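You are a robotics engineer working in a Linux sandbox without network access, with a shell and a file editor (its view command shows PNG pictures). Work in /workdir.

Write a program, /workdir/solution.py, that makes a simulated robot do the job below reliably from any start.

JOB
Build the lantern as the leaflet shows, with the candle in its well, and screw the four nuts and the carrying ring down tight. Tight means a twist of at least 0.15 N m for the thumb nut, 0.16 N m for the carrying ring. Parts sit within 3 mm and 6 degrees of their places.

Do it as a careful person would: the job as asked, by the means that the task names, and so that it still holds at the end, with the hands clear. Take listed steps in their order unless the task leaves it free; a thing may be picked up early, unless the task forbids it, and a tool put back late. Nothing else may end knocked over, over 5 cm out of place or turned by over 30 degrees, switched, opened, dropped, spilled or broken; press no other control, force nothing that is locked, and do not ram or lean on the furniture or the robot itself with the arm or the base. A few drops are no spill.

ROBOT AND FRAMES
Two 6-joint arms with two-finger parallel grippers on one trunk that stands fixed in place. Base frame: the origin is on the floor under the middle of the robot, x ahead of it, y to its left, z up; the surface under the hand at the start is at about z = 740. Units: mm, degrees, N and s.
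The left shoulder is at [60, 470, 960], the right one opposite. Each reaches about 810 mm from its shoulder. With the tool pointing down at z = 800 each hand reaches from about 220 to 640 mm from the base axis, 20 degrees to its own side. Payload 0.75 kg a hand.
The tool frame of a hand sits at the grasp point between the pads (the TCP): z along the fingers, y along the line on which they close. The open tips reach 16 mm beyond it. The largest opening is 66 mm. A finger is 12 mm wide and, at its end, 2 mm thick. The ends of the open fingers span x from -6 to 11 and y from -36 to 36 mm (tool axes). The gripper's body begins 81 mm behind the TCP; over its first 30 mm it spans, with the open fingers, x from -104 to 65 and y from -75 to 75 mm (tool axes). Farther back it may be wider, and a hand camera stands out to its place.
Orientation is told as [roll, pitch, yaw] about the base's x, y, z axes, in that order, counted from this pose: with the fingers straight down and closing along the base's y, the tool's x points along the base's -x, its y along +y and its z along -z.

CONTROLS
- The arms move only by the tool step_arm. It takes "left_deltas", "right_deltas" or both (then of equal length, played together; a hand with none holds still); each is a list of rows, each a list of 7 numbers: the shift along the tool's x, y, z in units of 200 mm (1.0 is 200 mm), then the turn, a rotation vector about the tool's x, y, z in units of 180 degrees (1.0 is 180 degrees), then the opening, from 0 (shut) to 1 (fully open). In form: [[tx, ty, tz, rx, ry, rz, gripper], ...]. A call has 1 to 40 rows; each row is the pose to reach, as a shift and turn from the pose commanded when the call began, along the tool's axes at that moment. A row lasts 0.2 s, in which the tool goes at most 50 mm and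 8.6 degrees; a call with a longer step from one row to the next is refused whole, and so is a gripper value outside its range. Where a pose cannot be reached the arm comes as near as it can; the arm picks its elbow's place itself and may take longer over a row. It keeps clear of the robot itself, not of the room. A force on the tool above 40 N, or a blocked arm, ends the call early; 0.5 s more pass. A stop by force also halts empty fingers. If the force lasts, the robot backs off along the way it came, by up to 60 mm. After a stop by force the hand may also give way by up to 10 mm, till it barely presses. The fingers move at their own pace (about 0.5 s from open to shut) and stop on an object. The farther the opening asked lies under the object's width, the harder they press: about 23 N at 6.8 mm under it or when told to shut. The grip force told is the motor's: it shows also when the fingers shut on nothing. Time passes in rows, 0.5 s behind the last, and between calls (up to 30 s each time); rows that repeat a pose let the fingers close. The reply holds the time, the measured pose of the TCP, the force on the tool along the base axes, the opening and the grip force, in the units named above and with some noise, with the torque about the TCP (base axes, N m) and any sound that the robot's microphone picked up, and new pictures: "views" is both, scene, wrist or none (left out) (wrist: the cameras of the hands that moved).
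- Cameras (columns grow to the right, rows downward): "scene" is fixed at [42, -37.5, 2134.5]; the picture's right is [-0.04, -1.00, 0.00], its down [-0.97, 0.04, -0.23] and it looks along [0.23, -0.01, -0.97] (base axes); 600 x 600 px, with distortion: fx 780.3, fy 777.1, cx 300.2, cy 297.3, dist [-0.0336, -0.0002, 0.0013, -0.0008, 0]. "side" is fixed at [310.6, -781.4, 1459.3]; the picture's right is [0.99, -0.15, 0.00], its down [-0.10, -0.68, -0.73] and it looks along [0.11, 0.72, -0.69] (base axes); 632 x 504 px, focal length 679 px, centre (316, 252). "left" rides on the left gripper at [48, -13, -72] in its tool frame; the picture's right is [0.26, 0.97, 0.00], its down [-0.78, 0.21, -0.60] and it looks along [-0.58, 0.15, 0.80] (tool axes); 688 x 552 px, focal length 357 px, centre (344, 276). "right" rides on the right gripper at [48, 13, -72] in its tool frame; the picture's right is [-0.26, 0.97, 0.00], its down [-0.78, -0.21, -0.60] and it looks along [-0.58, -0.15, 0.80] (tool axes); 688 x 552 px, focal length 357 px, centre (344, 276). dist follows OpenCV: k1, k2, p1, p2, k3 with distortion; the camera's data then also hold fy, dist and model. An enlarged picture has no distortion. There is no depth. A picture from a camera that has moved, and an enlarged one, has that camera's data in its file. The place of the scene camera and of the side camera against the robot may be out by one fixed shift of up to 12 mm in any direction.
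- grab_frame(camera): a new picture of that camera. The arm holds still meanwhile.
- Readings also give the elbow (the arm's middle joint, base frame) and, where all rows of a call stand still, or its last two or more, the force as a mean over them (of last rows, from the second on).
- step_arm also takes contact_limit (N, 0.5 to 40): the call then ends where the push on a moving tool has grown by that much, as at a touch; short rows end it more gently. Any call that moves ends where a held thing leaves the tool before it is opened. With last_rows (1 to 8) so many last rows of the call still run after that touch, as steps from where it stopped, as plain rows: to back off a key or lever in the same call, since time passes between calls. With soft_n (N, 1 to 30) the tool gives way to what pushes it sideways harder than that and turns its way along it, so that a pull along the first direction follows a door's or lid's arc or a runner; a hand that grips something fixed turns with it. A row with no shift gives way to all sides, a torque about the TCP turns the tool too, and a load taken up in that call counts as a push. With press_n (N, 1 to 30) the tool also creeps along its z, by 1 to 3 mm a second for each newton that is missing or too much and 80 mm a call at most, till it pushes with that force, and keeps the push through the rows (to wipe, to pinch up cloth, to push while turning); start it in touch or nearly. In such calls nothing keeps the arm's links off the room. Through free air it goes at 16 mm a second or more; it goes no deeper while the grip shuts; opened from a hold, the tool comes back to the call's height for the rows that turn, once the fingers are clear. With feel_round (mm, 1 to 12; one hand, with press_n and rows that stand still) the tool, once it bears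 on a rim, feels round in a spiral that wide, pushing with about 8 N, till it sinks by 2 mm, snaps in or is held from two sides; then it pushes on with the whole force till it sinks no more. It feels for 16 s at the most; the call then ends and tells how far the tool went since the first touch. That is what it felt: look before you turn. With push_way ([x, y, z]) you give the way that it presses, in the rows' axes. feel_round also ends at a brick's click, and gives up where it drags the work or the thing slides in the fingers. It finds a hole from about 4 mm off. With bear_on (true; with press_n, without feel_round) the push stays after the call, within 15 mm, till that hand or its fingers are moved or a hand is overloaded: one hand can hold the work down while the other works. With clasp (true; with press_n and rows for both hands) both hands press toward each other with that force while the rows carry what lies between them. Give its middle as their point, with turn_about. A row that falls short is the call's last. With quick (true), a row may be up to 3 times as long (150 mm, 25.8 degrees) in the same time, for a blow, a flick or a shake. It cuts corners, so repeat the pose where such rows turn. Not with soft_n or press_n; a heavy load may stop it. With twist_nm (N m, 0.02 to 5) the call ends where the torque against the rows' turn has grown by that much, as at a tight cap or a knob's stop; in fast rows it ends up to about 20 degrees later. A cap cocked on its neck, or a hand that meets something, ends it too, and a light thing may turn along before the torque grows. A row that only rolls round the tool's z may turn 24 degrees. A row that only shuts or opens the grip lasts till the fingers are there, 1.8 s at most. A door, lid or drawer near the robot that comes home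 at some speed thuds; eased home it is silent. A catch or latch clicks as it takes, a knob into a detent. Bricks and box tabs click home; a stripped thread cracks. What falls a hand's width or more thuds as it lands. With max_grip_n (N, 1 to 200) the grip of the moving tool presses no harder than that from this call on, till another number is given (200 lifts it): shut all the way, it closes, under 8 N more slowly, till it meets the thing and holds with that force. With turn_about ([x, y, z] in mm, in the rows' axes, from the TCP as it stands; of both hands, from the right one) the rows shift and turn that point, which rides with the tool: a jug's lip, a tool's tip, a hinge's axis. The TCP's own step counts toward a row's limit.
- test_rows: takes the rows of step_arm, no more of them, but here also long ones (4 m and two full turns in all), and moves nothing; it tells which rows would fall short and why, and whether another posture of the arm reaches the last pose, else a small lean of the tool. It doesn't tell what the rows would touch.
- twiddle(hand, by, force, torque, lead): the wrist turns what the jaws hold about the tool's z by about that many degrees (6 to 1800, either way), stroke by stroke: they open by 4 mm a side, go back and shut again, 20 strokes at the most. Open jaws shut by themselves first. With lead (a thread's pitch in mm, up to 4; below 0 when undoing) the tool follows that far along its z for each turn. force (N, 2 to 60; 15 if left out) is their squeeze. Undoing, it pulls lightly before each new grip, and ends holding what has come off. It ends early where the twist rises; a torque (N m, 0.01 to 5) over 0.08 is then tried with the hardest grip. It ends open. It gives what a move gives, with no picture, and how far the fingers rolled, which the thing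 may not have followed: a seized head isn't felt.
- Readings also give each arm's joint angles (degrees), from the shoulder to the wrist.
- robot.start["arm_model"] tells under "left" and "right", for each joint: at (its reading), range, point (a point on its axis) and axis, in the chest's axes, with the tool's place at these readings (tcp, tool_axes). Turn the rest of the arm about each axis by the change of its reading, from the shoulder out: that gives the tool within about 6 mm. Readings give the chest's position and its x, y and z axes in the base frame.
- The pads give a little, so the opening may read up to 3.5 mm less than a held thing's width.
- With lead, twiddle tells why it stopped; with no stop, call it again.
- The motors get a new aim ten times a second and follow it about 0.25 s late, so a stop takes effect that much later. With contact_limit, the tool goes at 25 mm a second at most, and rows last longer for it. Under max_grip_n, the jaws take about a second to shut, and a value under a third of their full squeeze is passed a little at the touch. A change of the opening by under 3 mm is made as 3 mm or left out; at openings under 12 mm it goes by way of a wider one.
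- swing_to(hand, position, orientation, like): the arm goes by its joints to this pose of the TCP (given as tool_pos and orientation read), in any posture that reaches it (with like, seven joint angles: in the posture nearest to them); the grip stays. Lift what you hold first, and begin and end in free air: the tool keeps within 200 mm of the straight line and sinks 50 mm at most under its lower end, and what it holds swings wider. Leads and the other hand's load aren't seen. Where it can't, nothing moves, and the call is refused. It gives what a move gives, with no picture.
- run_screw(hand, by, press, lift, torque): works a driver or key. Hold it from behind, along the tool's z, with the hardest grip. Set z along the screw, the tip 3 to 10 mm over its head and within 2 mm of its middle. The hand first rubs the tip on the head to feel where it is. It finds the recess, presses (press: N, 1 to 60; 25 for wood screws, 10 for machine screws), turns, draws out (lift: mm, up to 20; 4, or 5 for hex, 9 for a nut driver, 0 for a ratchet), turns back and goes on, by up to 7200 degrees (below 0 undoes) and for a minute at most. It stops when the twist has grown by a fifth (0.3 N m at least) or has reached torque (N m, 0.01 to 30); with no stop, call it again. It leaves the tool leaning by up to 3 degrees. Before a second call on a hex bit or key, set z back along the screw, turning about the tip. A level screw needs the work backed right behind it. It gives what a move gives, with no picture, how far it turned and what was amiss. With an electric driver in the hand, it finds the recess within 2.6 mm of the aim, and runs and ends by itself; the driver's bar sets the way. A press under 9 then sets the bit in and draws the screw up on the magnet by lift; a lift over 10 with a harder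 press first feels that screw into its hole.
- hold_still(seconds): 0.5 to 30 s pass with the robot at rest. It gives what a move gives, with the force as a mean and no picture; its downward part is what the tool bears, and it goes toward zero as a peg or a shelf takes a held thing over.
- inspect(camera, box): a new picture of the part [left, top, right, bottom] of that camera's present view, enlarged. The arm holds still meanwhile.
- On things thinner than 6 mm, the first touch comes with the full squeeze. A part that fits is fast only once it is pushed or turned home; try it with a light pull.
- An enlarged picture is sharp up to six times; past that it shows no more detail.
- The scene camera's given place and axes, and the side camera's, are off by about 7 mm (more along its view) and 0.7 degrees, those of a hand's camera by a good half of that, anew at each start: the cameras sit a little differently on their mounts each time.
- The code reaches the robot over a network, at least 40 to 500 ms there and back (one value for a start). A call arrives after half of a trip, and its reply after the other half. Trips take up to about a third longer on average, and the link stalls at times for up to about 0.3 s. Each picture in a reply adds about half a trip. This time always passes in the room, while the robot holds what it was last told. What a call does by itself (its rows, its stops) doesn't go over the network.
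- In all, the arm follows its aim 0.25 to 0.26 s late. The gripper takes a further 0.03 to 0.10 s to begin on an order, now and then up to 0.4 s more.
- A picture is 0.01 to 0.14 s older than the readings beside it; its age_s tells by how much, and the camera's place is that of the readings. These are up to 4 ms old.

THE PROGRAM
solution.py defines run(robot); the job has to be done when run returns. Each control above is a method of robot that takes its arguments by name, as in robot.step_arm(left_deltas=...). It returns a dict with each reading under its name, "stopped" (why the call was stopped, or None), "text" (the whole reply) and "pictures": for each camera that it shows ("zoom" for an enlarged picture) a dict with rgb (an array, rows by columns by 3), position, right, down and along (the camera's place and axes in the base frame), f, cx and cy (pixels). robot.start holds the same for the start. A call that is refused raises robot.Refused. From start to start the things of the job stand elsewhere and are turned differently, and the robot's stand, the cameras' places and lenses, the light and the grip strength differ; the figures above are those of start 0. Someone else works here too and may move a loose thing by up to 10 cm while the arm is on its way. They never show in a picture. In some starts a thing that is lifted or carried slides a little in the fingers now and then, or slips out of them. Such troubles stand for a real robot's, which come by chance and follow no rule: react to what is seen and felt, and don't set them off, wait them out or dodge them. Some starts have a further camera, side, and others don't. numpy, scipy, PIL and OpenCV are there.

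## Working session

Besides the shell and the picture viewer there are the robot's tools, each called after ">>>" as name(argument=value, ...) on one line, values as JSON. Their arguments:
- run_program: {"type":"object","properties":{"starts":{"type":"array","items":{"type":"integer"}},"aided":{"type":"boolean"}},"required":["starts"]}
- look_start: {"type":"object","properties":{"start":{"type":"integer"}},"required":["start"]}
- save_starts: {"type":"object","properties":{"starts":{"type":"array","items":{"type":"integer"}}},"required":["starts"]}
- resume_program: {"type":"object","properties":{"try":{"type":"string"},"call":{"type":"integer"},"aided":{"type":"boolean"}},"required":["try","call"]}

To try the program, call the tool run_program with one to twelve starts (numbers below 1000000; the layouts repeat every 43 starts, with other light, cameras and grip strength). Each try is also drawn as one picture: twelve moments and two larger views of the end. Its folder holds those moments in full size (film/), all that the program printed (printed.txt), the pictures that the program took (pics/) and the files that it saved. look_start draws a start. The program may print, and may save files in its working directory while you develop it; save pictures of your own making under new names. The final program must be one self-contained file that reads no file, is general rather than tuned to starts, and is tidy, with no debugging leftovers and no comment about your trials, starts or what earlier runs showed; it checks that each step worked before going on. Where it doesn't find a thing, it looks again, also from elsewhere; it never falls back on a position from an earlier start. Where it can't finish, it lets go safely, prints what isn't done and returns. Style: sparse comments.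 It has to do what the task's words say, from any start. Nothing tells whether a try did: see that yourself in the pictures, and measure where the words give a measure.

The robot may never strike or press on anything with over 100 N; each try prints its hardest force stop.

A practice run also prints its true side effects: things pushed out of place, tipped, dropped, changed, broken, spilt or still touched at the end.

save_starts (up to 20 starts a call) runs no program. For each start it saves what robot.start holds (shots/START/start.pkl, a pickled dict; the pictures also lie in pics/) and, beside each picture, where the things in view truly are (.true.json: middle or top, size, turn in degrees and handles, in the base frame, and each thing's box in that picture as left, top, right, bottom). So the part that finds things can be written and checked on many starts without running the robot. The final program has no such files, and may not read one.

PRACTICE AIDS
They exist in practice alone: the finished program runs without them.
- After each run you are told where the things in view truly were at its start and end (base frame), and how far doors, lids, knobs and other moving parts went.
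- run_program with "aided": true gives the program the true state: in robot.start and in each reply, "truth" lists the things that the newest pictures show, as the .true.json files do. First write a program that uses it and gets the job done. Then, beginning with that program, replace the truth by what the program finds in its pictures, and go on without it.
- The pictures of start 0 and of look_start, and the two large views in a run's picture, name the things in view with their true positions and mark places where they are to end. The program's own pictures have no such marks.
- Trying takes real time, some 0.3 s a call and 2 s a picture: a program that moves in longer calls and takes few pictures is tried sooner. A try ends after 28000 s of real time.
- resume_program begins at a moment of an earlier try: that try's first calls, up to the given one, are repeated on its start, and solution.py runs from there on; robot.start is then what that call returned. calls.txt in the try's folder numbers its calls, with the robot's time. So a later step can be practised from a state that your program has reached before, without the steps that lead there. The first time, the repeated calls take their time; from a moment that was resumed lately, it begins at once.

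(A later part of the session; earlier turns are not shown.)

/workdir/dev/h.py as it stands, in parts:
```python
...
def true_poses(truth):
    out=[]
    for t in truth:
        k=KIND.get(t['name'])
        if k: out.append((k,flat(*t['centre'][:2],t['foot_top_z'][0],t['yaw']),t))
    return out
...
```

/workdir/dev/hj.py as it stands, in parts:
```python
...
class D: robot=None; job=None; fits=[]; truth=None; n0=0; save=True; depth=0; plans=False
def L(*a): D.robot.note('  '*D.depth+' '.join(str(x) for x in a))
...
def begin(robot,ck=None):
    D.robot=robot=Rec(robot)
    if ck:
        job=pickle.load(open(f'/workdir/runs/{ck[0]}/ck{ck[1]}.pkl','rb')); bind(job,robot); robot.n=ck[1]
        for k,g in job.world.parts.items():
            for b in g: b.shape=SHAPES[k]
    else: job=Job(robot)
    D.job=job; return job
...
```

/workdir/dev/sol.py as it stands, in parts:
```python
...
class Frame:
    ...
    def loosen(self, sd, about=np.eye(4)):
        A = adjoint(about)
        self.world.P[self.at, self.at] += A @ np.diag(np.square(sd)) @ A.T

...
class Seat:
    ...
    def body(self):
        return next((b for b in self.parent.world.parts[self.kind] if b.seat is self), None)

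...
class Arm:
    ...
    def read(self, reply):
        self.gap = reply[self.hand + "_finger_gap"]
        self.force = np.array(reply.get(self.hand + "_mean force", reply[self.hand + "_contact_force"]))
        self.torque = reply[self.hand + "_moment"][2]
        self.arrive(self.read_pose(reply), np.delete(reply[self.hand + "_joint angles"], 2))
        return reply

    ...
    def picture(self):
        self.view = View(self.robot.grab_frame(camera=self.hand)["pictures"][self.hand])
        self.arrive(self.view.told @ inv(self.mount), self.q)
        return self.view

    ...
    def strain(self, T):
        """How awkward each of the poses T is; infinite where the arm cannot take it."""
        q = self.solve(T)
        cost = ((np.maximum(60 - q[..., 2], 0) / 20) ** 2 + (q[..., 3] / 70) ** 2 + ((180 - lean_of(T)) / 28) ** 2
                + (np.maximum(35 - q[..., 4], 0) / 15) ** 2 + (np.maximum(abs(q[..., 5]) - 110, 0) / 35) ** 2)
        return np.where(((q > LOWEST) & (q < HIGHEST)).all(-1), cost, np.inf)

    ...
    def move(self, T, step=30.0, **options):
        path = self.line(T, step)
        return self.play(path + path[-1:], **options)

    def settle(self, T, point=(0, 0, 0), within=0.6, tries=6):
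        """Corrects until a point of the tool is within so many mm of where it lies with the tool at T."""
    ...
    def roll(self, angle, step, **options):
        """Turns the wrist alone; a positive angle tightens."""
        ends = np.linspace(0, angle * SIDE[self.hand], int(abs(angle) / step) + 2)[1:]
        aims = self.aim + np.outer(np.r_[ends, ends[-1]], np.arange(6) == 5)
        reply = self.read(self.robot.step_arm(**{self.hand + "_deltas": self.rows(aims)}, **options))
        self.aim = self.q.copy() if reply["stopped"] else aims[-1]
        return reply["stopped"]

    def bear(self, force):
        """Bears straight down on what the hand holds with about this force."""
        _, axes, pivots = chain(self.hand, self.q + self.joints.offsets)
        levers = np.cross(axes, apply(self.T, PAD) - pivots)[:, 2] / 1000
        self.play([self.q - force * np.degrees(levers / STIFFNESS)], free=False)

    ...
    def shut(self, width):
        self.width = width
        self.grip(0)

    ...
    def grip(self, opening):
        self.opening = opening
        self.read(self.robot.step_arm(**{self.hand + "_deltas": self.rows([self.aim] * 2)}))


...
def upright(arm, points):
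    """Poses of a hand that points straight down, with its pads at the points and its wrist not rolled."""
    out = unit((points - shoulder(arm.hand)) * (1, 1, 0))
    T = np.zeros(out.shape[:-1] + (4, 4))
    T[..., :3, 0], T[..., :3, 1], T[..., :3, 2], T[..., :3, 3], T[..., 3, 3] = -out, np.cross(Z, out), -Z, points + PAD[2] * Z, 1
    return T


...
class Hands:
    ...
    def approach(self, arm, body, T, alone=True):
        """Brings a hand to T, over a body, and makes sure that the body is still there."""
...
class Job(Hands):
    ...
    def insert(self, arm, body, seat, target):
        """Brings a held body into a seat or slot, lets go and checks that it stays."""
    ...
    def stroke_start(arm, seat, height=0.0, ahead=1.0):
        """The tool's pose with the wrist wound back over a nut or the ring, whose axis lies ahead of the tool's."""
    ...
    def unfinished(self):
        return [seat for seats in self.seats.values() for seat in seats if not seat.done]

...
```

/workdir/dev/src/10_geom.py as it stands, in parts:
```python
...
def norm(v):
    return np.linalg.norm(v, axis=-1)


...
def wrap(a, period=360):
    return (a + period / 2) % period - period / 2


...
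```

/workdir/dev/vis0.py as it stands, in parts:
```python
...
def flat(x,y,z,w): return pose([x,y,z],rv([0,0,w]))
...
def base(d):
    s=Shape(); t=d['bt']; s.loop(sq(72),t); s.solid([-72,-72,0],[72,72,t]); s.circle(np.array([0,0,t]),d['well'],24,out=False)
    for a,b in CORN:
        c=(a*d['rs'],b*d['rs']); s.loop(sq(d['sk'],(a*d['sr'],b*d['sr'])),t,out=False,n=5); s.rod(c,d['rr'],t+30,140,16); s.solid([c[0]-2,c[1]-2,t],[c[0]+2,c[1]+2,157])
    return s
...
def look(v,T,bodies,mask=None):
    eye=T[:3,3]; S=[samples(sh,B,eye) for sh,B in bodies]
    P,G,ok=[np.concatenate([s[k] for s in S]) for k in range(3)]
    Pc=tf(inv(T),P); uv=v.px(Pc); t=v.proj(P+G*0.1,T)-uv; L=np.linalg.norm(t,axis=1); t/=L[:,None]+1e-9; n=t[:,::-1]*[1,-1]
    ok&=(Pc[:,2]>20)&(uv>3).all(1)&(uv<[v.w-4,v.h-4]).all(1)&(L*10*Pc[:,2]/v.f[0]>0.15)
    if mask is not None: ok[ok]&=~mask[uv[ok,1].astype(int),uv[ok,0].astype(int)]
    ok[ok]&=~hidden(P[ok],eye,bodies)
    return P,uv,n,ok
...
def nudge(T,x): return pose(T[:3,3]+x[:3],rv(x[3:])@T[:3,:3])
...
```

```bash
cd /workdir; cat > dev/x_torque.py <<'E'
from hj import *
def tyaw(job,arm,body):
    arm.picture()
    tp=true_poses(D.robot.truth)
    n=min((t for k,T,t in tp if k=='nut'),key=lambda t:norm(np.array(t['centre'])-body.middle)); b=[t for k,T,t in tp if k=='base']
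    return n['yaw'],b[0]['yaw'] if b else np.nan,n['foot_top_z'][0]
def steps(job,arm,body,by,n,tag):
    out=[]
    for _ in range(n):
        arm.roll(by,abs(by)/2); m=arm.torque
        h=np.mean([arm.read(arm.robot.hold_still(seconds=0.5))[arm.hand+'_moment'][2] for _ in range(2)])
        y,b,z=tyaw(job,arm,body)
        out.append(f"q{arm.q[5]:.1f} a{arm.aim[5]-arm.q[5]:.1f} M{m:.2f}/{h:.2f} gap{arm.gap} Fz{arm.force[2]:.0f} nut{y:.0f} base{b:.0f} rel{wrap(y-b):.0f} z{z}")
    L('EXP',tag,'\n   '+'\n   '.join(out))
def run(robot):
    job=begin(robot,ck=("027_start32",426)); s=job
    seat=[x for x in job.unfinished() if x.body is not None][0]; body=seat.body
    arm=min(s.arms,key=lambda arm: arm.strain(upright(arm, body.p + 20 * Z)))
    width,opening,span,clear=20.5,31,316,26
    arm.opening=opening
    s.approach(arm, body, s.stroke_start(arm, seat, clear)); arm.move(s.stroke_start(arm, seat, 4), step=12)
    steps(job,arm,body,3,5,'free fwd'); steps(job,arm,body,-3,5,'free back')
    def again(by):
        arm.bear(0); arm.grip(opening); arm.roll(-by,23.5); s.base.nudge(1.5,2); body.loosen((0.2,0.2,0.5,0.3,0.3,4)); s.look(arm,s.base,body)
    for k in range(10):
        arm.settle(s.stroke_start(arm,seat),PAD,1.2,4); arm.shut(width); start=arm.q[5]
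        if k==1: steps(job,arm,body,3,6,'running')
        st=arm.roll(span-18*(k==1),12,twist_nm=0.15); by=abs(arm.q[5]-start)
        L('EXP stroke',k,st,by,tyaw(job,arm,body)); body.local=body.local@flat(0,0,-by/360,-by)
        again(by)
        if st: break
    arm.settle(s.stroke_start(arm,seat),PAD,1.2,4); arm.roll(150,23.5); arm.shut(width)
    steps(job,arm,body,-3,20,'undo')
    arm.roll(-60,12); L('EXP',tyaw(job,arm,body))
    steps(job,arm,body,4,50,'redo')
    steps(job,arm,body,-3,30,'undo2')
    arm.grip(opening); s.look(arm,s.base,body); arm.settle(s.stroke_start(arm,seat),PAD,1.2,4); arm.roll(150,23.5)
    r=D.robot.twiddle(hand=arm.hand,by=360,torque=0.25,lead=1); L('EXP',r['text']); arm.read(r); L('EXP',tyaw(job,arm,body))
    r=D.robot.twiddle(hand=arm.hand,by=90,torque=0.4,lead=1); L('EXP',r['text']); arm.read(r); L('EXP',tyaw(job,arm,body))
E
cat > solution.py <<'E'
import sys; sys.path.insert(0,'/workdir/dev')
from x_torque import *
E
```

```text
(no output)
```

>>> resume_program(try="027_start32", call=426, aided=true)

```text
start 32: the program ran to its end; ended at 1480 s after 545 calls; force stops 0; side effects: none; picture: runs/028_start32/film.png
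truly, at the start (base frame, mm): lantern base middle [323.0, -62.0, 819.0], turned 101.0 degrees; grooved corner post middle [460.0, -180.0, 810.0], turned -90.0 degrees; lantern pane middle [380.0, 150.0, 803.0], turned -90.0 degrees; grooved corner post middle [530.0, -180.0, 810.0], turned 0.0 degrees; lantern pane middle [430.0, 150.0, 803.0], turned -90.0 degrees; grooved corner post middle [460.0, -250.0, 810.0], turned 0.0 degrees; lantern pane middle [480.0, 150.0, 803.0], turned -90.0 degrees; grooved corner post middle [530.0, -250.0, 810.0], turned 90.0 degrees; lantern pane middle [530.0, 150.0, 803.0], turned -90.0 degrees; flameless pillar candle middle [270.0, 331.0, 778.0], turned 61.0 degrees; lantern roof middle [383.0, -367.0, 774.0], turned -94.0 degrees; copper cowl middle [529.0, 6.0, 748.0], turned 158.0 degrees; thumb nut middle [232.0, -380.0, 746.0], turned -161.0 degrees; thumb nut middle [457.0, -6.0, 746.0], turned 88.0 degrees; thumb nut middle [443.0, -58.0, 746.0], turned -94.0 degrees; thumb nut middle [542.0, -314.0, 746.0], turned 168.0 degrees
truly, at the end (base frame, mm): lantern base middle [266.0, -18.0, 819.0], turned 89.0 degrees; grooved corner post middle [216.0, 34.0, 819.0], turned -91.0 degrees; lantern pane middle [265.0, -67.0, 821.0], turned 179.0 degrees; grooved corner post middle [215.0, -66.0, 819.0], turned -1.0 degrees; lantern pane middle [216.0, -17.0, 821.0], turned -91.0 degrees; grooved corner post middle [315.0, -68.0, 819.0], turned 89.0 degrees; lantern pane middle [267.0, 32.0, 821.0], turned 179.0 degrees; grooved corner post middle [316.0, 32.0, 819.0], turned 179.0 degrees; lantern pane middle [316.0, -18.0, 821.0], turned -91.0 degrees; flameless pillar candle middle [267.0, -18.0, 797.0], turned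 -1.0 degrees; lantern roof middle [266.0, -17.0, 913.0], turned -91.0 degrees; copper cowl middle [267.0, -16.0, 931.0], turned -173.0 degrees; thumb nut middle [215.0, -67.0, 893.0], turned -148.0 degrees; thumb nut middle [457.0, -6.0, 746.0], turned 88.0 degrees; thumb nut middle [443.0, -58.0, 746.0], turned -94.0 degrees; thumb nut middle [542.0, -314.0, 746.0], turned 168.0 degrees
```

```bash
cd /workdir; grep -v '^#' runs/028_start32/log.txt | grep -v LOOK | grep -v '^      !' | cut -c1-260 | head -200
```

```text
EXP free fwd 
   q-154.8 a-0.2 M-0.01/0.01 gap30.6 Fz0 nut-137 base95 rel128 z893.0
   q-151.7 a-0.4 M0.01/0.02 gap30.6 Fz0 nut-137 base95 rel128 z893.0
   q-149.1 a0.0 M0.00/0.01 gap30.6 Fz0 nut-137 base95 rel128 z893.0
   q-146.0 a-0.1 M0.01/0.00 gap30.6 Fz-0 nut-137 base95 rel128 z893.0
   q-143.2 a0.1 M0.03/0.01 gap30.6 Fz1 nut-137 base95 rel128 z893.0
EXP free back 
   q-145.9 a-0.2 M0.00/0.00 gap30.6 Fz-1 nut-137 base95 rel128 z893.0
   q-148.6 a-0.4 M0.01/-0.00 gap30.6 Fz0 nut-137 base95 rel128 z893.0
   q-151.6 a-0.5 M-0.03/0.02 gap30.6 Fz0 nut-137 base95 rel128 z893.0
   q-154.6 a-0.5 M0.00/-0.01 gap30.6 Fz0 nut-137 base95 rel128 z893.0
   q-157.9 a-0.2 M0.00/0.00 gap30.6 Fz0 nut-137 base95 rel128 z893.0
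EXP stroke 0 None 315.59742320157045 (-98.0, 96.0, 892.0)
EXP running 
   q-155.1 a-0.3 M0.02/-0.02 gap19.6 Fz0 nut-84 base96 rel-180 z892.0
   q-152.2 a-0.2 M0.09/-0.01 gap19.6 Fz0 nut-87 base96 rel177 z892.0
   q-149.0 a-0.4 M0.04/0.01 gap19.3 Fz0 nut-89 base96 rel175 z892.0
   q-146.0 a-0.4 M0.02/0.00 gap19.3 Fz-0 nut-91 base96 rel173 z892.0
   q-142.9 a-0.5 M0.01/0.02 gap19.3 Fz0 nut-94 base96 rel170 z892.0
   q-140.0 a-0.4 M0.01/-0.01 gap19.1 Fz0 nut-94 base96 rel170 z892.0
EXP stroke 1 None 315.7387499054892 (-26.0, 97.0, 891.0)
EXP stroke 2 None 315.54886413222675 (20.0, 97.0, 891.0)
EXP stroke 3 None 315.4542130467521 (66.0, 95.0, 890.0)
EXP stroke 4 None 315.44325304126653 (111.0, 95.0, 889.0)
EXP stroke 5 None 315.8648166550996 (156.0, 95.0, 888.0)
EXP stroke 6 stopped in row 27 (right hand): the torque grew by the amount asked; the commanded pose is now the measured one 301.7248810082386 (-145.0, 95.0, 887.0)
EXP undo 
   q-10.4 a-0.7 M-0.21/-0.10 gap19.8 Fz0 nut-143 base95 rel122 z887.0
   q-13.5 a-0.6 M-0.20/-0.10 gap19.8 Fz1 nut-140 base95 rel125 z887.0
   q-16.6 a-0.4 M-0.16/-0.09 gap19.8 Fz2 nut-137 base95 rel128 z887.0
   q-19.6 a-0.5 M-0.11/-0.07 gap19.8 Fz1 nut-134 base95 rel131 z887.0
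   q-22.8 a-0.2 M-0.13/-0.07 gap19.8 Fz1 nut-131 base95 rel134 z887.0
   q-26.0 a-0.0 M-0.08/-0.04 gap19.8 Fz1 nut-127 base95 rel138 z887.0
   q-29.0 a0.0 M-0.04/-0.03 gap19.8 Fz2 nut-124 base95 rel141 z887.0
   q-31.7 a-0.3 M-0.06/-0.02 gap19.8 Fz4 nut-122 base95 rel143 z887.0
   q-34.8 a-0.2 M-0.07/-0.04 gap19.8 Fz3 nut-118 base95 rel147 z887.0
   q-37.6 a-0.4 M-0.08/-0.02 gap19.8 Fz2 nut-115 base95 rel150 z887.0
   q-40.6 a-0.4 M-0.09/-0.04 gap19.8 Fz1 nut-112 base95 rel153 z887.0
   q-44.1 a0.1 M-0.01/-0.04 gap19.8 Fz0 nut-109 base95 rel156 z887.0
   q-47.0 a-0.0 M-0.04/-0.03 gap19.8 Fz2 nut-106 base95 rel159 z887.0
   q-49.9 a-0.1 M-0.02/-0.02 gap19.8 Fz4 nut-103 base95 rel162 z887.0
   q-52.8 a-0.2 M-0.04/-0.04 gap19.8 Fz2 nut-100 base95 rel165 z887.0
   q-56.1 a0.1 M-0.04/-0.01 gap19.8 Fz1 nut-97 base95 rel168 z887.0
   q-58.8 a-0.2 M-0.02/-0.03 gap19.8 Fz1 nut-94 base95 rel171 z887.0
   q-61.8 a-0.2 M-0.02/-0.04 gap19.8 Fz1 nut-91 base95 rel174 z887.0
   q-64.5 a-0.6 M0.00/-0.01 gap19.8 Fz1 nut-88 base95 rel177 z887.0
   q-67.5 a-0.5 M-0.04/-0.03 gap19.8 Fz1 nut-85 base95 rel-180 z887.0
EXP (-24.0, 95.0, 887.0)
EXP redo 
   q-124.1 a0.1 M0.02/-0.01 gap19.8 Fz5 nut-28 base95 rel-123 z887.0
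   q-120.3 a0.2 M0.03/0.00 gap19.8 Fz5 nut-31 base95 rel-126 z887.0
   q-115.7 a-0.3 M0.01/-0.00 gap19.8 Fz8 nut-36 base95 rel-131 z887.0
   q-111.9 a-0.1 M0.03/0.00 gap19.8 Fz0 nut-39 base95 rel-134 z887.0
   q-108.2 a0.1 M0.00/0.03 gap19.8 Fz2 nut-43 base95 rel-138 z887.0
   q-104.1 a0.1 M-0.01/0.01 gap19.8 Fz3 nut-47 base95 rel-142 z887.0
   q-100.3 a0.3 M0.01/0.01 gap19.8 Fz4 nut-51 base95 rel-146 z887.0
   q-96.3 a0.3 M0.07/-0.02 gap19.8 Fz3 nut-54 base95 rel-149 z887.0
   q-92.2 a0.2 M0.04/0.02 gap19.8 Fz2 nut-59 base95 rel-154 z887.0
   q-88.2 a0.1 M0.05/0.05 gap19.8 Fz0 nut-63 base95 rel-158 z887.0
   q-84.4 a0.4 M0.08/0.02 gap19.6 Fz3 nut-66 base95 rel-161 z887.0
   q-80.3 a0.2 M0.00/-0.01 gap19.6 Fz2 nut-70 base95 rel-165 z887.0
   q-76.5 a0.5 M0.05/0.02 gap19.6 Fz3 nut-74 base95 rel-169 z887.0
   q-72.3 a0.3 M0.03/0.04 gap19.6 Fz2 nut-78 base95 rel-173 z887.0
   q-68.3 a0.3 M0.04/0.02 gap19.6 Fz3 nut-82 base95 rel-177 z887.0
   q-64.0 a-0.0 M0.03/0.01 gap19.6 Fz-0 nut-86 base95 rel179 z887.0
   q-60.2 a0.2 M0.04/0.03 gap19.6 Fz3 nut-90 base95 rel175 z887.0
   q-56.3 a0.3 M0.05/0.04 gap19.6 Fz0 nut-93 base95 rel172 z887.0
   q-52.4 a0.4 M0.02/0.04 gap19.6 Fz1 nut-97 base95 rel168 z887.0
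   q-48.1 a0.0 M0.07/-0.01 gap19.6 Fz0 nut-101 base95 rel164 z887.0
   q-44.2 a0.2 M0.03/0.02 gap19.6 Fz0 nut-105 base95 rel160 z887.0
   q-40.4 a0.3 M0.06/0.03 gap19.6 Fz2 nut-109 base95 rel156 z887.0
   q-36.5 a0.5 M0.05/0.00 gap19.6 Fz3 nut-112 base95 rel153 z887.0
   q-32.4 a0.4 M0.09/0.04 gap19.6 Fz-0 nut-116 base95 rel149 z887.0
   q-28.4 a0.4 M0.07/0.07 gap19.6 Fz1 nut-120 base95 rel145 z887.0
   q-24.4 a0.4 M0.04/0.01 gap19.3 Fz0 nut-123 base95 rel142 z887.0
   q-19.9 a-0.2 M0.02/-0.02 gap19.1 Fz-0 nut-123 base95 rel142 z887.0
   q-16.4 a0.4 M0.04/0.01 gap18.6 Fz4 nut-122 base95 rel143 z887.0
   q-12.4 a0.4 M0.05/0.04 gap18.6 Fz-0 nut-124 base95 rel141 z887.0
   q-8.7 a0.7 M0.04/0.05 gap18.4 Fz-0 nut-128 base95 rel137 z887.0
   q-4.6 a0.6 M0.10/0.04 gap18.4 Fz0 nut-131 base95 rel134 z887.0
   q-1.1 a1.1 M0.16/0.12 gap18.4 Fz1 nut-135 base95 rel130 z887.0
   q2.7 a1.2 M0.20/0.14 gap18.4 Fz3 nut-138 base95 rel127 z887.0
   q6.8 a1.1 M0.17/0.15 gap18.4 Fz1 nut-142 base95 rel123 z887.0
   q10.7 a1.3 M0.23/0.18 gap18.6 Fz2 nut-145 base95 rel120 z887.0
   q14.3 a1.6 M0.24/0.18 gap18.6 Fz0 nut-148 base95 rel117 z887.0
   q18.1 a1.9 M0.30/0.24 gap18.6 Fz2 nut-151 base94 rel115 z887.0
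   q22.4 a1.6 M0.34/0.23 gap18.6 Fz0 nut-155 base94 rel111 z887.0
   q26.1 a1.8 M0.40/0.31 gap18.6 Fz2 nut-158 base94 rel108 z887.0
   q29.9 a2.1 M0.31/0.26 gap18.9 Fz3 nut-159 base94 rel107 z887.0
   q33.7 a2.3 M0.33/0.29 gap19.1 Fz-0 nut-161 base93 rel106 z887.0
   q37.9 a2.1 M0.34/0.23 gap19.6 Fz3 nut-162 base93 rel105 z887.0
   q42.6 a1.3 M0.25/0.16 gap19.8 Fz-0 nut-162 base93 rel105 z887.0
   q46.4 a1.5 M0.21/0.19 gap19.8 Fz2 nut-163 base93 rel104 z887.0
   q50.5 a1.4 M0.16/0.18 gap19.8 Fz1 nut-163 base93 rel104 z887.0
   q54.8 a1.1 M0.14/0.14 gap19.8 Fz1 nut-164 base93 rel103 z887.0
   q59.0 a1.0 M0.09/0.07 gap19.6 Fz4 nut-164 base93 rel103 z887.0
   q63.4 a0.5 M0.03/0.06 gap19.3 Fz1 nut-164 base93 rel103 z887.0
   q68.1 a-0.1 M-0.07/-0.09 gap18.9 Fz-0 nut-163 base93 rel104 z887.0
   q71.2 a0.8 M0.10/0.07 gap18.6 Fz0 nut-163 base93 rel104 z887.0
EXP undo2 
   q70.2 a-1.2 M-0.22/-0.18 gap18.6 Fz-0 nut-162 base93 rel105 z887.0
   q67.2 a-1.2 M-0.32/-0.19 gap18.6 Fz0 nut-161 base93 rel106 z887.0
   q63.9 a-1.0 M-0.36/-0.24 gap18.6 Fz-0 nut-158 base93 rel109 z887.0
   q61.0 a-1.0 M-0.34/-0.24 gap18.6 Fz-0 nut-155 base93 rel112 z887.0
   q58.0 a-1.0 M-0.28/-0.20 gap18.6 Fz-0 nut-152 base93 rel115 z887.0
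   q54.8 a-0.8 M-0.25/-0.17 gap18.6 Fz0 nut-149 base93 rel118 z887.0
   q51.8 a-0.8 M-0.23/-0.17 gap18.6 Fz-0 nut-146 base93 rel121 z887.0
   q48.4 a-0.4 M-0.16/-0.14 gap18.6 Fz0 nut-143 base93 rel124 z887.0
   q45.2 a-0.3 M-0.15/-0.10 gap18.6 Fz-0 nut-139 base94 rel127 z887.0
   q42.0 a-0.1 M-0.15/-0.09 gap18.6 Fz0 nut-136 base94 rel130 z887.0
   q38.8 a0.2 M-0.06/-0.07 gap18.6 Fz2 nut-132 base94 rel134 z887.0
   q36.2 a-0.2 M-0.03/-0.06 gap18.6 Fz2 nut-130 base94 rel136 z887.0
   q33.1 a-0.1 M-0.06/-0.06 gap18.6 Fz1 nut-126 base94 rel140 z887.0
   q30.0 a-0.0 M-0.06/-0.03 gap18.6 Fz1 nut-123 base94 rel143 z887.0
   q26.9 a0.0 M-0.05/-0.02 gap18.6 Fz3 nut-120 base94 rel146 z887.0
   q23.9 a0.0 M-0.05/-0.03 gap18.6 Fz1 nut-117 base94 rel149 z887.0
   q20.9 a0.1 M0.02/-0.04 gap18.6 Fz2 nut-114 base94 rel152 z887.0
   q18.2 a-0.3 M-0.02/-0.03 gap18.6 Fz0 nut-111 base94 rel155 z887.0
   q15.1 a-0.2 M0.00/-0.01 gap18.6 Fz2 nut-108 base94 rel158 z887.0
   q12.0 a-0.0 M-0.07/-0.03 gap18.6 Fz-0 nut-104 base94 rel162 z887.0
   q9.1 a-0.1 M-0.02/0.00 gap18.6 Fz1 nut-101 base94 rel165 z887.0
   q5.8 a0.1 M0.00/-0.04 gap18.6 Fz1 nut-98 base94 rel168 z887.0
   q3.0 a0.0 M0.01/0.00 gap18.6 Fz0 nut-95 base94 rel171 z887.0
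   q-0.1 a0.0 M0.00/-0.03 gap18.6 Fz1 nut-92 base94 rel174 z887.0
   q-3.0 a-0.0 M-0.02/-0.04 gap18.6 Fz2 nut-89 base94 rel177 z887.0
   q-6.1 a0.1 M-0.04/-0.03 gap18.6 Fz0 nut-86 base94 rel-180 z887.0
   q-8.6 a-0.4 M-0.06/-0.06 gap18.6 Fz3 nut-83 base94 rel-177 z887.0
   q-12.0 a0.0 M-0.07/-0.01 gap18.4 Fz0 nut-80 base94 rel-174 z887.0
   q-14.8 a-0.2 M-0.06/-0.06 gap18.4 Fz-0 nut-77 base94 rel-171 z887.0
   q-17.8 a-0.3 M-0.04/-0.04 gap18.4 Fz2 nut-74 base94 rel-168 z887.0
EXP time_s: 1463.3
left_tool_pos: [127.6, 658.4, 1109.2]
left_orientation: [5.5, -6.6, 19.9]
left_contact_force: [1.0, -0.3, 0.6]
left_mean force: [0.08, 0.37, -0.12]
left_moment: [0.01, -0.03, -0.01]
left_finger_gap: 12.9
left_grip_force: 0.0
left_joint angles: [-72.1, -34.6, 0.0, 111.9, 1.8, 94.4, -51.6]
left_elbow: [23.3, 353.9, 1240.8]
right_tool_pos: [232.7, -76.7, 909.4]
right_orientation: [-0.6, 2.9, 4.7]
right_contact_force: [0.6, -0.6, -0.6]
right_mean force: [-0.17, -0.16, -0.23]
right_moment: [0.05, -0.06, -0.03]
right_finger_gap: 50.4
right_grip_force: 0.1
right_joint angles: [65.2, 20.0, 0.0, 92.1, 2.4, 70.0, 59.6]
right_elbow: [126.0, -326.1, 1222.0]
chest position: [0.0, -0.2, 960.0]
chest axes: [[1.0, 0.0, 0.0], [0.0, 1.0, 0.0], [0.0, 0.0, 1.0]]
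fingers rolled: 111.0
strokes: 3
stopped: the twist at the wrist rose to the torque asked for
EXP (-145.0, 92.0, 887.0)
EXP time_s: 1479.8
left_tool_pos: [127.6, 658.4, 1109.2]
left_orientation: [5.5, -6.6, 19.9]
left_contact_force: [-0.5, 0.7, 0.2]
left_mean force: [0.15, 0.14, 0.01]
left_moment: [0.02, -0.03, 0.03]
left_finger_gap: 12.9
left_grip_force: 0.0
left_joint angles: [-72.1, -34.6, 0.0, 111.9, 1.8, 94.4, -51.6]
left_elbow: [23.3, 353.9, 1240.8]
right_tool_pos: [234.6, -77.9, 909.5]
right_orientation: [-2.0, 1.9, -19.0]
right_contact_force: [-0.7, 0.1, 1.3]
right_mean force: [0.11, 0.29, 0.34]
right_moment: [0.0, 0.02, -0.03]
right_finger_gap: 0.0
right_grip_force: 25.6
right_joint angles: [65.2, 20.0, 0.0, 92.0, 1.8, 70.1, 83.5]
right_elbow: [127.0, -326.2, 1222.1]
chest position: [0.0, -0.2, 960.0]
chest axes: [[1.0, 0.0, 0.0], [0.0, 1.0, 0.0], [0.0, 0.0, 1.0]]
fingers rolled: 19.0
strokes: 1
stopped: the grip shut on nothing
EXP (-148.0, 89.0, 887.0)
```

```bash
cd /workdir
for s in 5 6 19 28 10 32 29 0; do echo "== $s"; cat runs/027_start$s/printed.txt | cut -c1-200 | uniq -c | head -24; done
```

```text
== 5
      1 #645 t1021 trouble in screw: the nut did not come tight
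      1 #894 t1365 trouble in install: the nut is not where it was
      1 #1137 t1692 trouble in ferry: the ring has moved
      1 #1137 t1692 trouble in ferry: the ring cannot be brought to its place
      1 #1140 t1708 trouble in ferry: the ring cannot be brought to its place
      1 #1142 t1708 trouble in ferry: the ring cannot be brought to its place
      1 #1144 t1708 trouble in ferry: the ring cannot be brought to its place
      1 #1146 t1708 trouble in ferry: the ring cannot be brought to its place
      1 #1148 t1708 trouble in ferry: the ring cannot be brought to its place
      1 #1150 t1708 trouble in ferry: the ring cannot be brought to its place
      1 #1152 t1708 trouble in ferry: the ring cannot be brought to its place
      1 #1154 t1708 trouble in ferry: the ring cannot be brought to its place
      1 #1156 t1708 trouble in ferry: the ring cannot be brought to its place
      1 #1158 t1708 trouble in ferry: the ring cannot be brought to its place
      1 #1160 t1708 trouble in ferry: the ring cannot be brought to its place
      1 #1162 t1708 trouble in ferry: the ring cannot be brought to its place
      1 Not done: a ring is not in its place
      1 NOT DONE ring t1708 [0.26, 0.25, 0.26, 0.25, 0.24, 0.24, 0.26, 0.24, 0.26, 0.2, 0.2, 0.24]
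== 6
      1 #346 t614 trouble in ferry: the post cannot be brought to its place
      1 #349 t622 trouble in ferry: the post cannot be brought to its place
      1 #351 t622 trouble in ferry: the post cannot be brought to its place
      1 #353 t622 trouble in ferry: the post cannot be brought to its place
      1 #355 t622 trouble in ferry: the post cannot be brought to its place
      1 #357 t622 trouble in ferry: the post cannot be brought to its place
      1 #359 t622 trouble in ferry: the post cannot be brought to its place
      1 #361 t622 trouble in ferry: the post cannot be brought to its place
      1 #363 t622 trouble in ferry: the post cannot be brought to its place
      1 #365 t622 trouble in ferry: the post cannot be brought to its place
      1 #367 t622 trouble in ferry: the post cannot be brought to its place
      1 #369 t622 trouble in ferry: the post cannot be brought to its place
      1 #371 t622 trouble in ferry: the post cannot be brought to its place
      1 #373 t622 trouble in ferry: the post cannot be brought to its place
      1 #375 t622 trouble in ferry: the post cannot be brought to its place
      1 #377 t622 trouble in ferry: the post cannot be brought to its place
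      1 Not done: a post is not in its place; a pane is not in its place; a roof is not in its place; a cowl is not in its place; a nut is not in its place; a nut is not in its place; a nut is not in its plac
      1 NOT DONE post t622 []
== 19
      1 #330 t556 trouble in install: the pane does not sit in its place
      1 #1702 t2651 trouble in ferry: the ring is not in the fingers
      1 #1731 t2701 trouble in install: the arm was stopped on its way
      1 #1943 t3034 trouble in screw: the ring is not where it was
      1 The lantern is built.
      1 DONE t3093 [0.13, 0.16, 0.16, 0.16, 0.2, 0.2, 0.18, 0.22, 0.17, 0.18, 0.21, 0.22, 0.2, 0.2, 0.21, 0.24, 0.17, 0.22, 0.22, 0.27, 0.26, 0.28]
== 28
      1 #256 t432 trouble in install: the pane has slipped in the fingers
      1 #440 t702 trouble in install: the pane does not sit in its place
      1 #452 t736 trouble in ferry: the pane was not grasped
      1 #1241 t1904 trouble in install: the ring has moved
      1 The lantern is built.
      1 DONE t2142 [0.23, 0.21, 0.25, 0.26, 0.27, 0.28, 0.22, 0.27, 0.3, 0.28]
== 10
      1 #48 t100 trouble in ferry: the nut was not grasped
      1 #1281 t2487 trouble in ferry: the ring has moved
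      1 The lantern is built.
      1 DONE t2854 [0.23, 0.22, 0.24, 0.17, 0.21, 0.24, 0.2, 0.23, 0.2, 0.2, 0.23, 0.26, 0.24]
== 32
      1 #172 t318 trouble in lower: the post was not seen in the hand
      1 #222 t424 trouble in install: the candle is not where it was
      1 The lantern is built.
      1 DONE t2246 [0.22, 0.22, 0.27, 0.27, 0.24, 0.25, 0.27, 0.24, 0.25, 0.24]
== 29
      1 The lantern is built.
      1 DONE t2278 [0.24, 0.23, 0.25, 0.26, 0.26, 0.28, 0.2, 0.21, 0.25, 0.28, 0.27]
== 0
      1 #217 t386 trouble in install: the candle is not where it was
      1 #1420 t2150 trouble in install: the ring has moved
      1 #1628 t2470 trouble in screw: the ring is not where it was
      1 #1635 t2480 trouble in ferry: the ring cannot be brought to its place
      1 #1637 t2480 trouble in ferry: the ring cannot be brought to its place
      1 #1639 t2480 trouble in ferry: the ring cannot be brought to its place
      1 #1641 t2480 trouble in ferry: the ring cannot be brought to its place
      1 #1643 t2480 trouble in ferry: the ring cannot be brought to its place
      1 #1645 t2480 trouble in ferry: the ring cannot be brought to its place
      1 #1647 t2480 trouble in ferry: the ring cannot be brought to its place
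      1 #1649 t2480 trouble in ferry: the ring cannot be brought to its place
      1 #1651 t2480 trouble in ferry: the ring cannot be brought to its place
      1 #1653 t2480 trouble in ferry: the ring cannot be brought to its place
      1 #1655 t2480 trouble in ferry: the ring cannot be brought to its place
      1 #1657 t2480 trouble in ferry: the ring cannot be brought to its place
      1 #1659 t2480 trouble in ferry: the ring cannot be brought to its place
      1 Not done: a ring is not in its place
      1 NOT DONE ring t2480 [0.21, 0.22, 0.13, 0.16, 0.19, 0.18, 0.22, 0.21, 0.16, 0.2, 0.2, 0.2, 0.2, 0.22, 0.29]
```

```bash
cd /workdir; grep CHECKPOINT runs/027_start6/log.txt | tr '\n' ';'; W=220 dev/lg 027_start6 300 520 | head -90
```

```text
CHECKPOINT 40 t57.8 prep;CHECKPOINT 95 t180.7 prep;CHECKPOINT 137 t260.9 post;CHECKPOINT 164 t308.8 post;CHECKPOINT 197 t365.0 post;CHECKPOINT 243 t441.6 post;CHECKPOINT 264 t478.4 candle;CHECKPOINT 290 t519.0 pane;CHECKPOINT 318 t567.1 pane;CHECKPOINT 346 t613.8 pane;305 LOOK r v306 base+:0.85/565 pane:0.89/160 | miss [1.5,2.4,107.9,0.7,-0.5,0.2] true [280,30,929] z872.0 y-124 t0 B[321,2,819] y-123 t0
305 LOOK l v307 roof:0.98/53 base+:0.76/551(s18) pane:0.82/175 | miss [2.7,0.8,108,0.1,-0.5,0.2] true [280,30,929] z872.0 y-123 t0 B[321,2,819] y-123 t0
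305 > lower left pane pane
308 LOOK r v309 base+:0.86/559 pane:0.74/82 | miss [-0.1,0.5,9.2,0.5,0,0.3] true [280,29,830] z773.0 y-123 t0 B[321,2,819] y-123 t0
308 LOOK l v310 roof:1.00/25 base+:0.81/263 pane:0.83/118 | miss [0.9,-0.5,9.1,-0.1,0.1,0.5] true [280,29,830] z773.0 y-123 t0 B[321,2,819] y-123 t0
311 LOOK r v312 base+:0.84/548 pane:0.87/46 | miss [0.1,-0.3,-0.1,0.1,0.2,0.1] true [280,29,821] z764.0 y-124 t0 B[321,2,819] y-123 t0
311 LOOK l v313 roof:1.00/27 base+:0.81/232 pane:0.88/99 | miss [1.2,-0.6,-0,0,0.3,0.1] true [280,29,821] z764.0 y-124 t0 B[321,2,819] y-123 t0
316 LOOK r v317 base+:0.84/569 pane:0.82/108 | miss [-0,0.3,-0.4,0.4,0.3,0.2] true [280,29,821] z764.0 y-124 t0
316 LOOK l v318 base+:0.85/400 pane:0.87/164 | miss [0,-0.5,-0.5,-0.1,0.3,0] true [280,29,821] z764.0 y-124 t0
316 CHECKPOINT 318 t567.1 pane
316 > install pane
316 > search 
316 PLAN pane left cost 2.0 tilt 12/12 camz -0.21 w3 spot [0,0,92] to [297,-40,764]
320 LOOK l v321 base+:0.83/47 pane:0.93/210 | at [534,198.8,802.8] y90 true [530,200,803] z746.0 y-90 t0
326 > stand_by left  
327 LOOK r v328 base+:0.84/671 pane:0.80/205 | miss [-0.5,0.1,121.7,-1.6,1,-0.5] true [293,-41,942] z885.0 y-34 t1 B[321,2,819] y-123 t0
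327 LOOK l v329 roof:0.96/228 base+:0.78/559 pane:0.90/190 | miss [-0.2,0.5,122.3,-1,1.1,-0.6] true [293,-41,942] z885.0 y-34 t1 B[321,2,819] y-123 t0
327 > enter left pane pane
333 LOOK r v334 base+:0.82/665 pane:0.79/180 | miss [-0.3,-0,108.7,-0.5,-0.3,0.4] true [294,-41,929] z872.0 y-33 t0 B[321,2,819] y-123 t0
333 LOOK l v335 roof:0.96/216 base+:0.71/561 pane:0.91/187(s17) | miss [0.3,0.8,108.6,0.1,-0.3,0.5] true [294,-41,929] z872.0 y-33 t0 B[321,2,819] y-123 t0
333 > lower left pane pane
336 LOOK r v337 base+:0.74/548 pane:0.89/157 | miss [-1.1,0.8,12.9,-0.4,0.3,0.2] true [294,-41,833] z776.0 y-33 t1 B[322,2,819] y-123 t0
336 LOOK l v338 roof:0.99/169 base+:0.70/336 pane:0.88/107 | miss [-0.6,0.8,12.5,-0.3,0.3,0.2] true [294,-41,833] z776.0 y-33 t1 B[322,2,819] y-123 t0
339 LOOK r v340 base+:0.80/516 pane:0.93/120 | miss [-0.9,0.5,0.5,-0.3,-0.2,0.5] true [294,-41,821] z764.0 y-33 t0 B[322,2,819] y-123 t0
339 LOOK l v341 roof:0.95/162 base+:0.64/292(s20) pane:0.88/81 | miss [-0.4,0.6,0.5,-0.3,-0.1,-0] true [295,-41,821] z764.0 y-33 t0 B[322,2,819] y-123 t0
344 LOOK r v345 base+:0.80/581 pane:0.94/143 | miss [-0.7,-0.6,-0.5,-0.6,-0.1,0.2] true [295,-41,821] z764.0 y-33 t0
344 LOOK l v346 base+:0.74/421 roof:0.99/108 pane:0.91/142 | miss [-0.9,-0.2,-0.4,-0.4,0.1,-0.4] true [295,-41,821] z764.0 y-33 t0
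344 CHECKPOINT 346 t613.8 pane
344 > install post
344 > search 
344 > ferry post
344 TROUBLE the post cannot be brought to its place
344 > recover
344 > free_hands
347 > install post
347 > search 
347 > ferry post
347 TROUBLE the post cannot be brought to its place
347 > recover
347 > free_hands
347 > install post
347 > search 
347 > ferry post
347 TROUBLE the post cannot be brought to its place
347 > recover
347 > free_hands
347 > install post
347 > search 
347 > ferry post
347 TROUBLE the post cannot be brought to its place
347 > recover
347 > free_hands
347 > install post
347 > search 
347 > ferry post
347 TROUBLE the post cannot be brought to its place
347 > recover
347 > free_hands
347 > install post
347 > search 
347 > ferry post
347 TROUBLE the post cannot be brought to its place
347 > recover
347 > free_hands
347 > install post
347 > search 
347 > ferry post
347 TROUBLE the post cannot be brought to its place
347 > recover
347 > free_hands
347 > install post
347 > search 
347 > ferry post
347 TROUBLE the post cannot be brought to its place
347 > recover
347 > free_hands
347 > install post
347 > search 
347 > ferry post
347 TROUBLE the post cannot be brought to its place
347 > recover
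347 > free_hands
347 > install post
347 > search 
347 > ferry post
347 TROUBLE the post cannot be brought to its place
347 > recover
347 > free_hands
347 > install post
347 > search 
```

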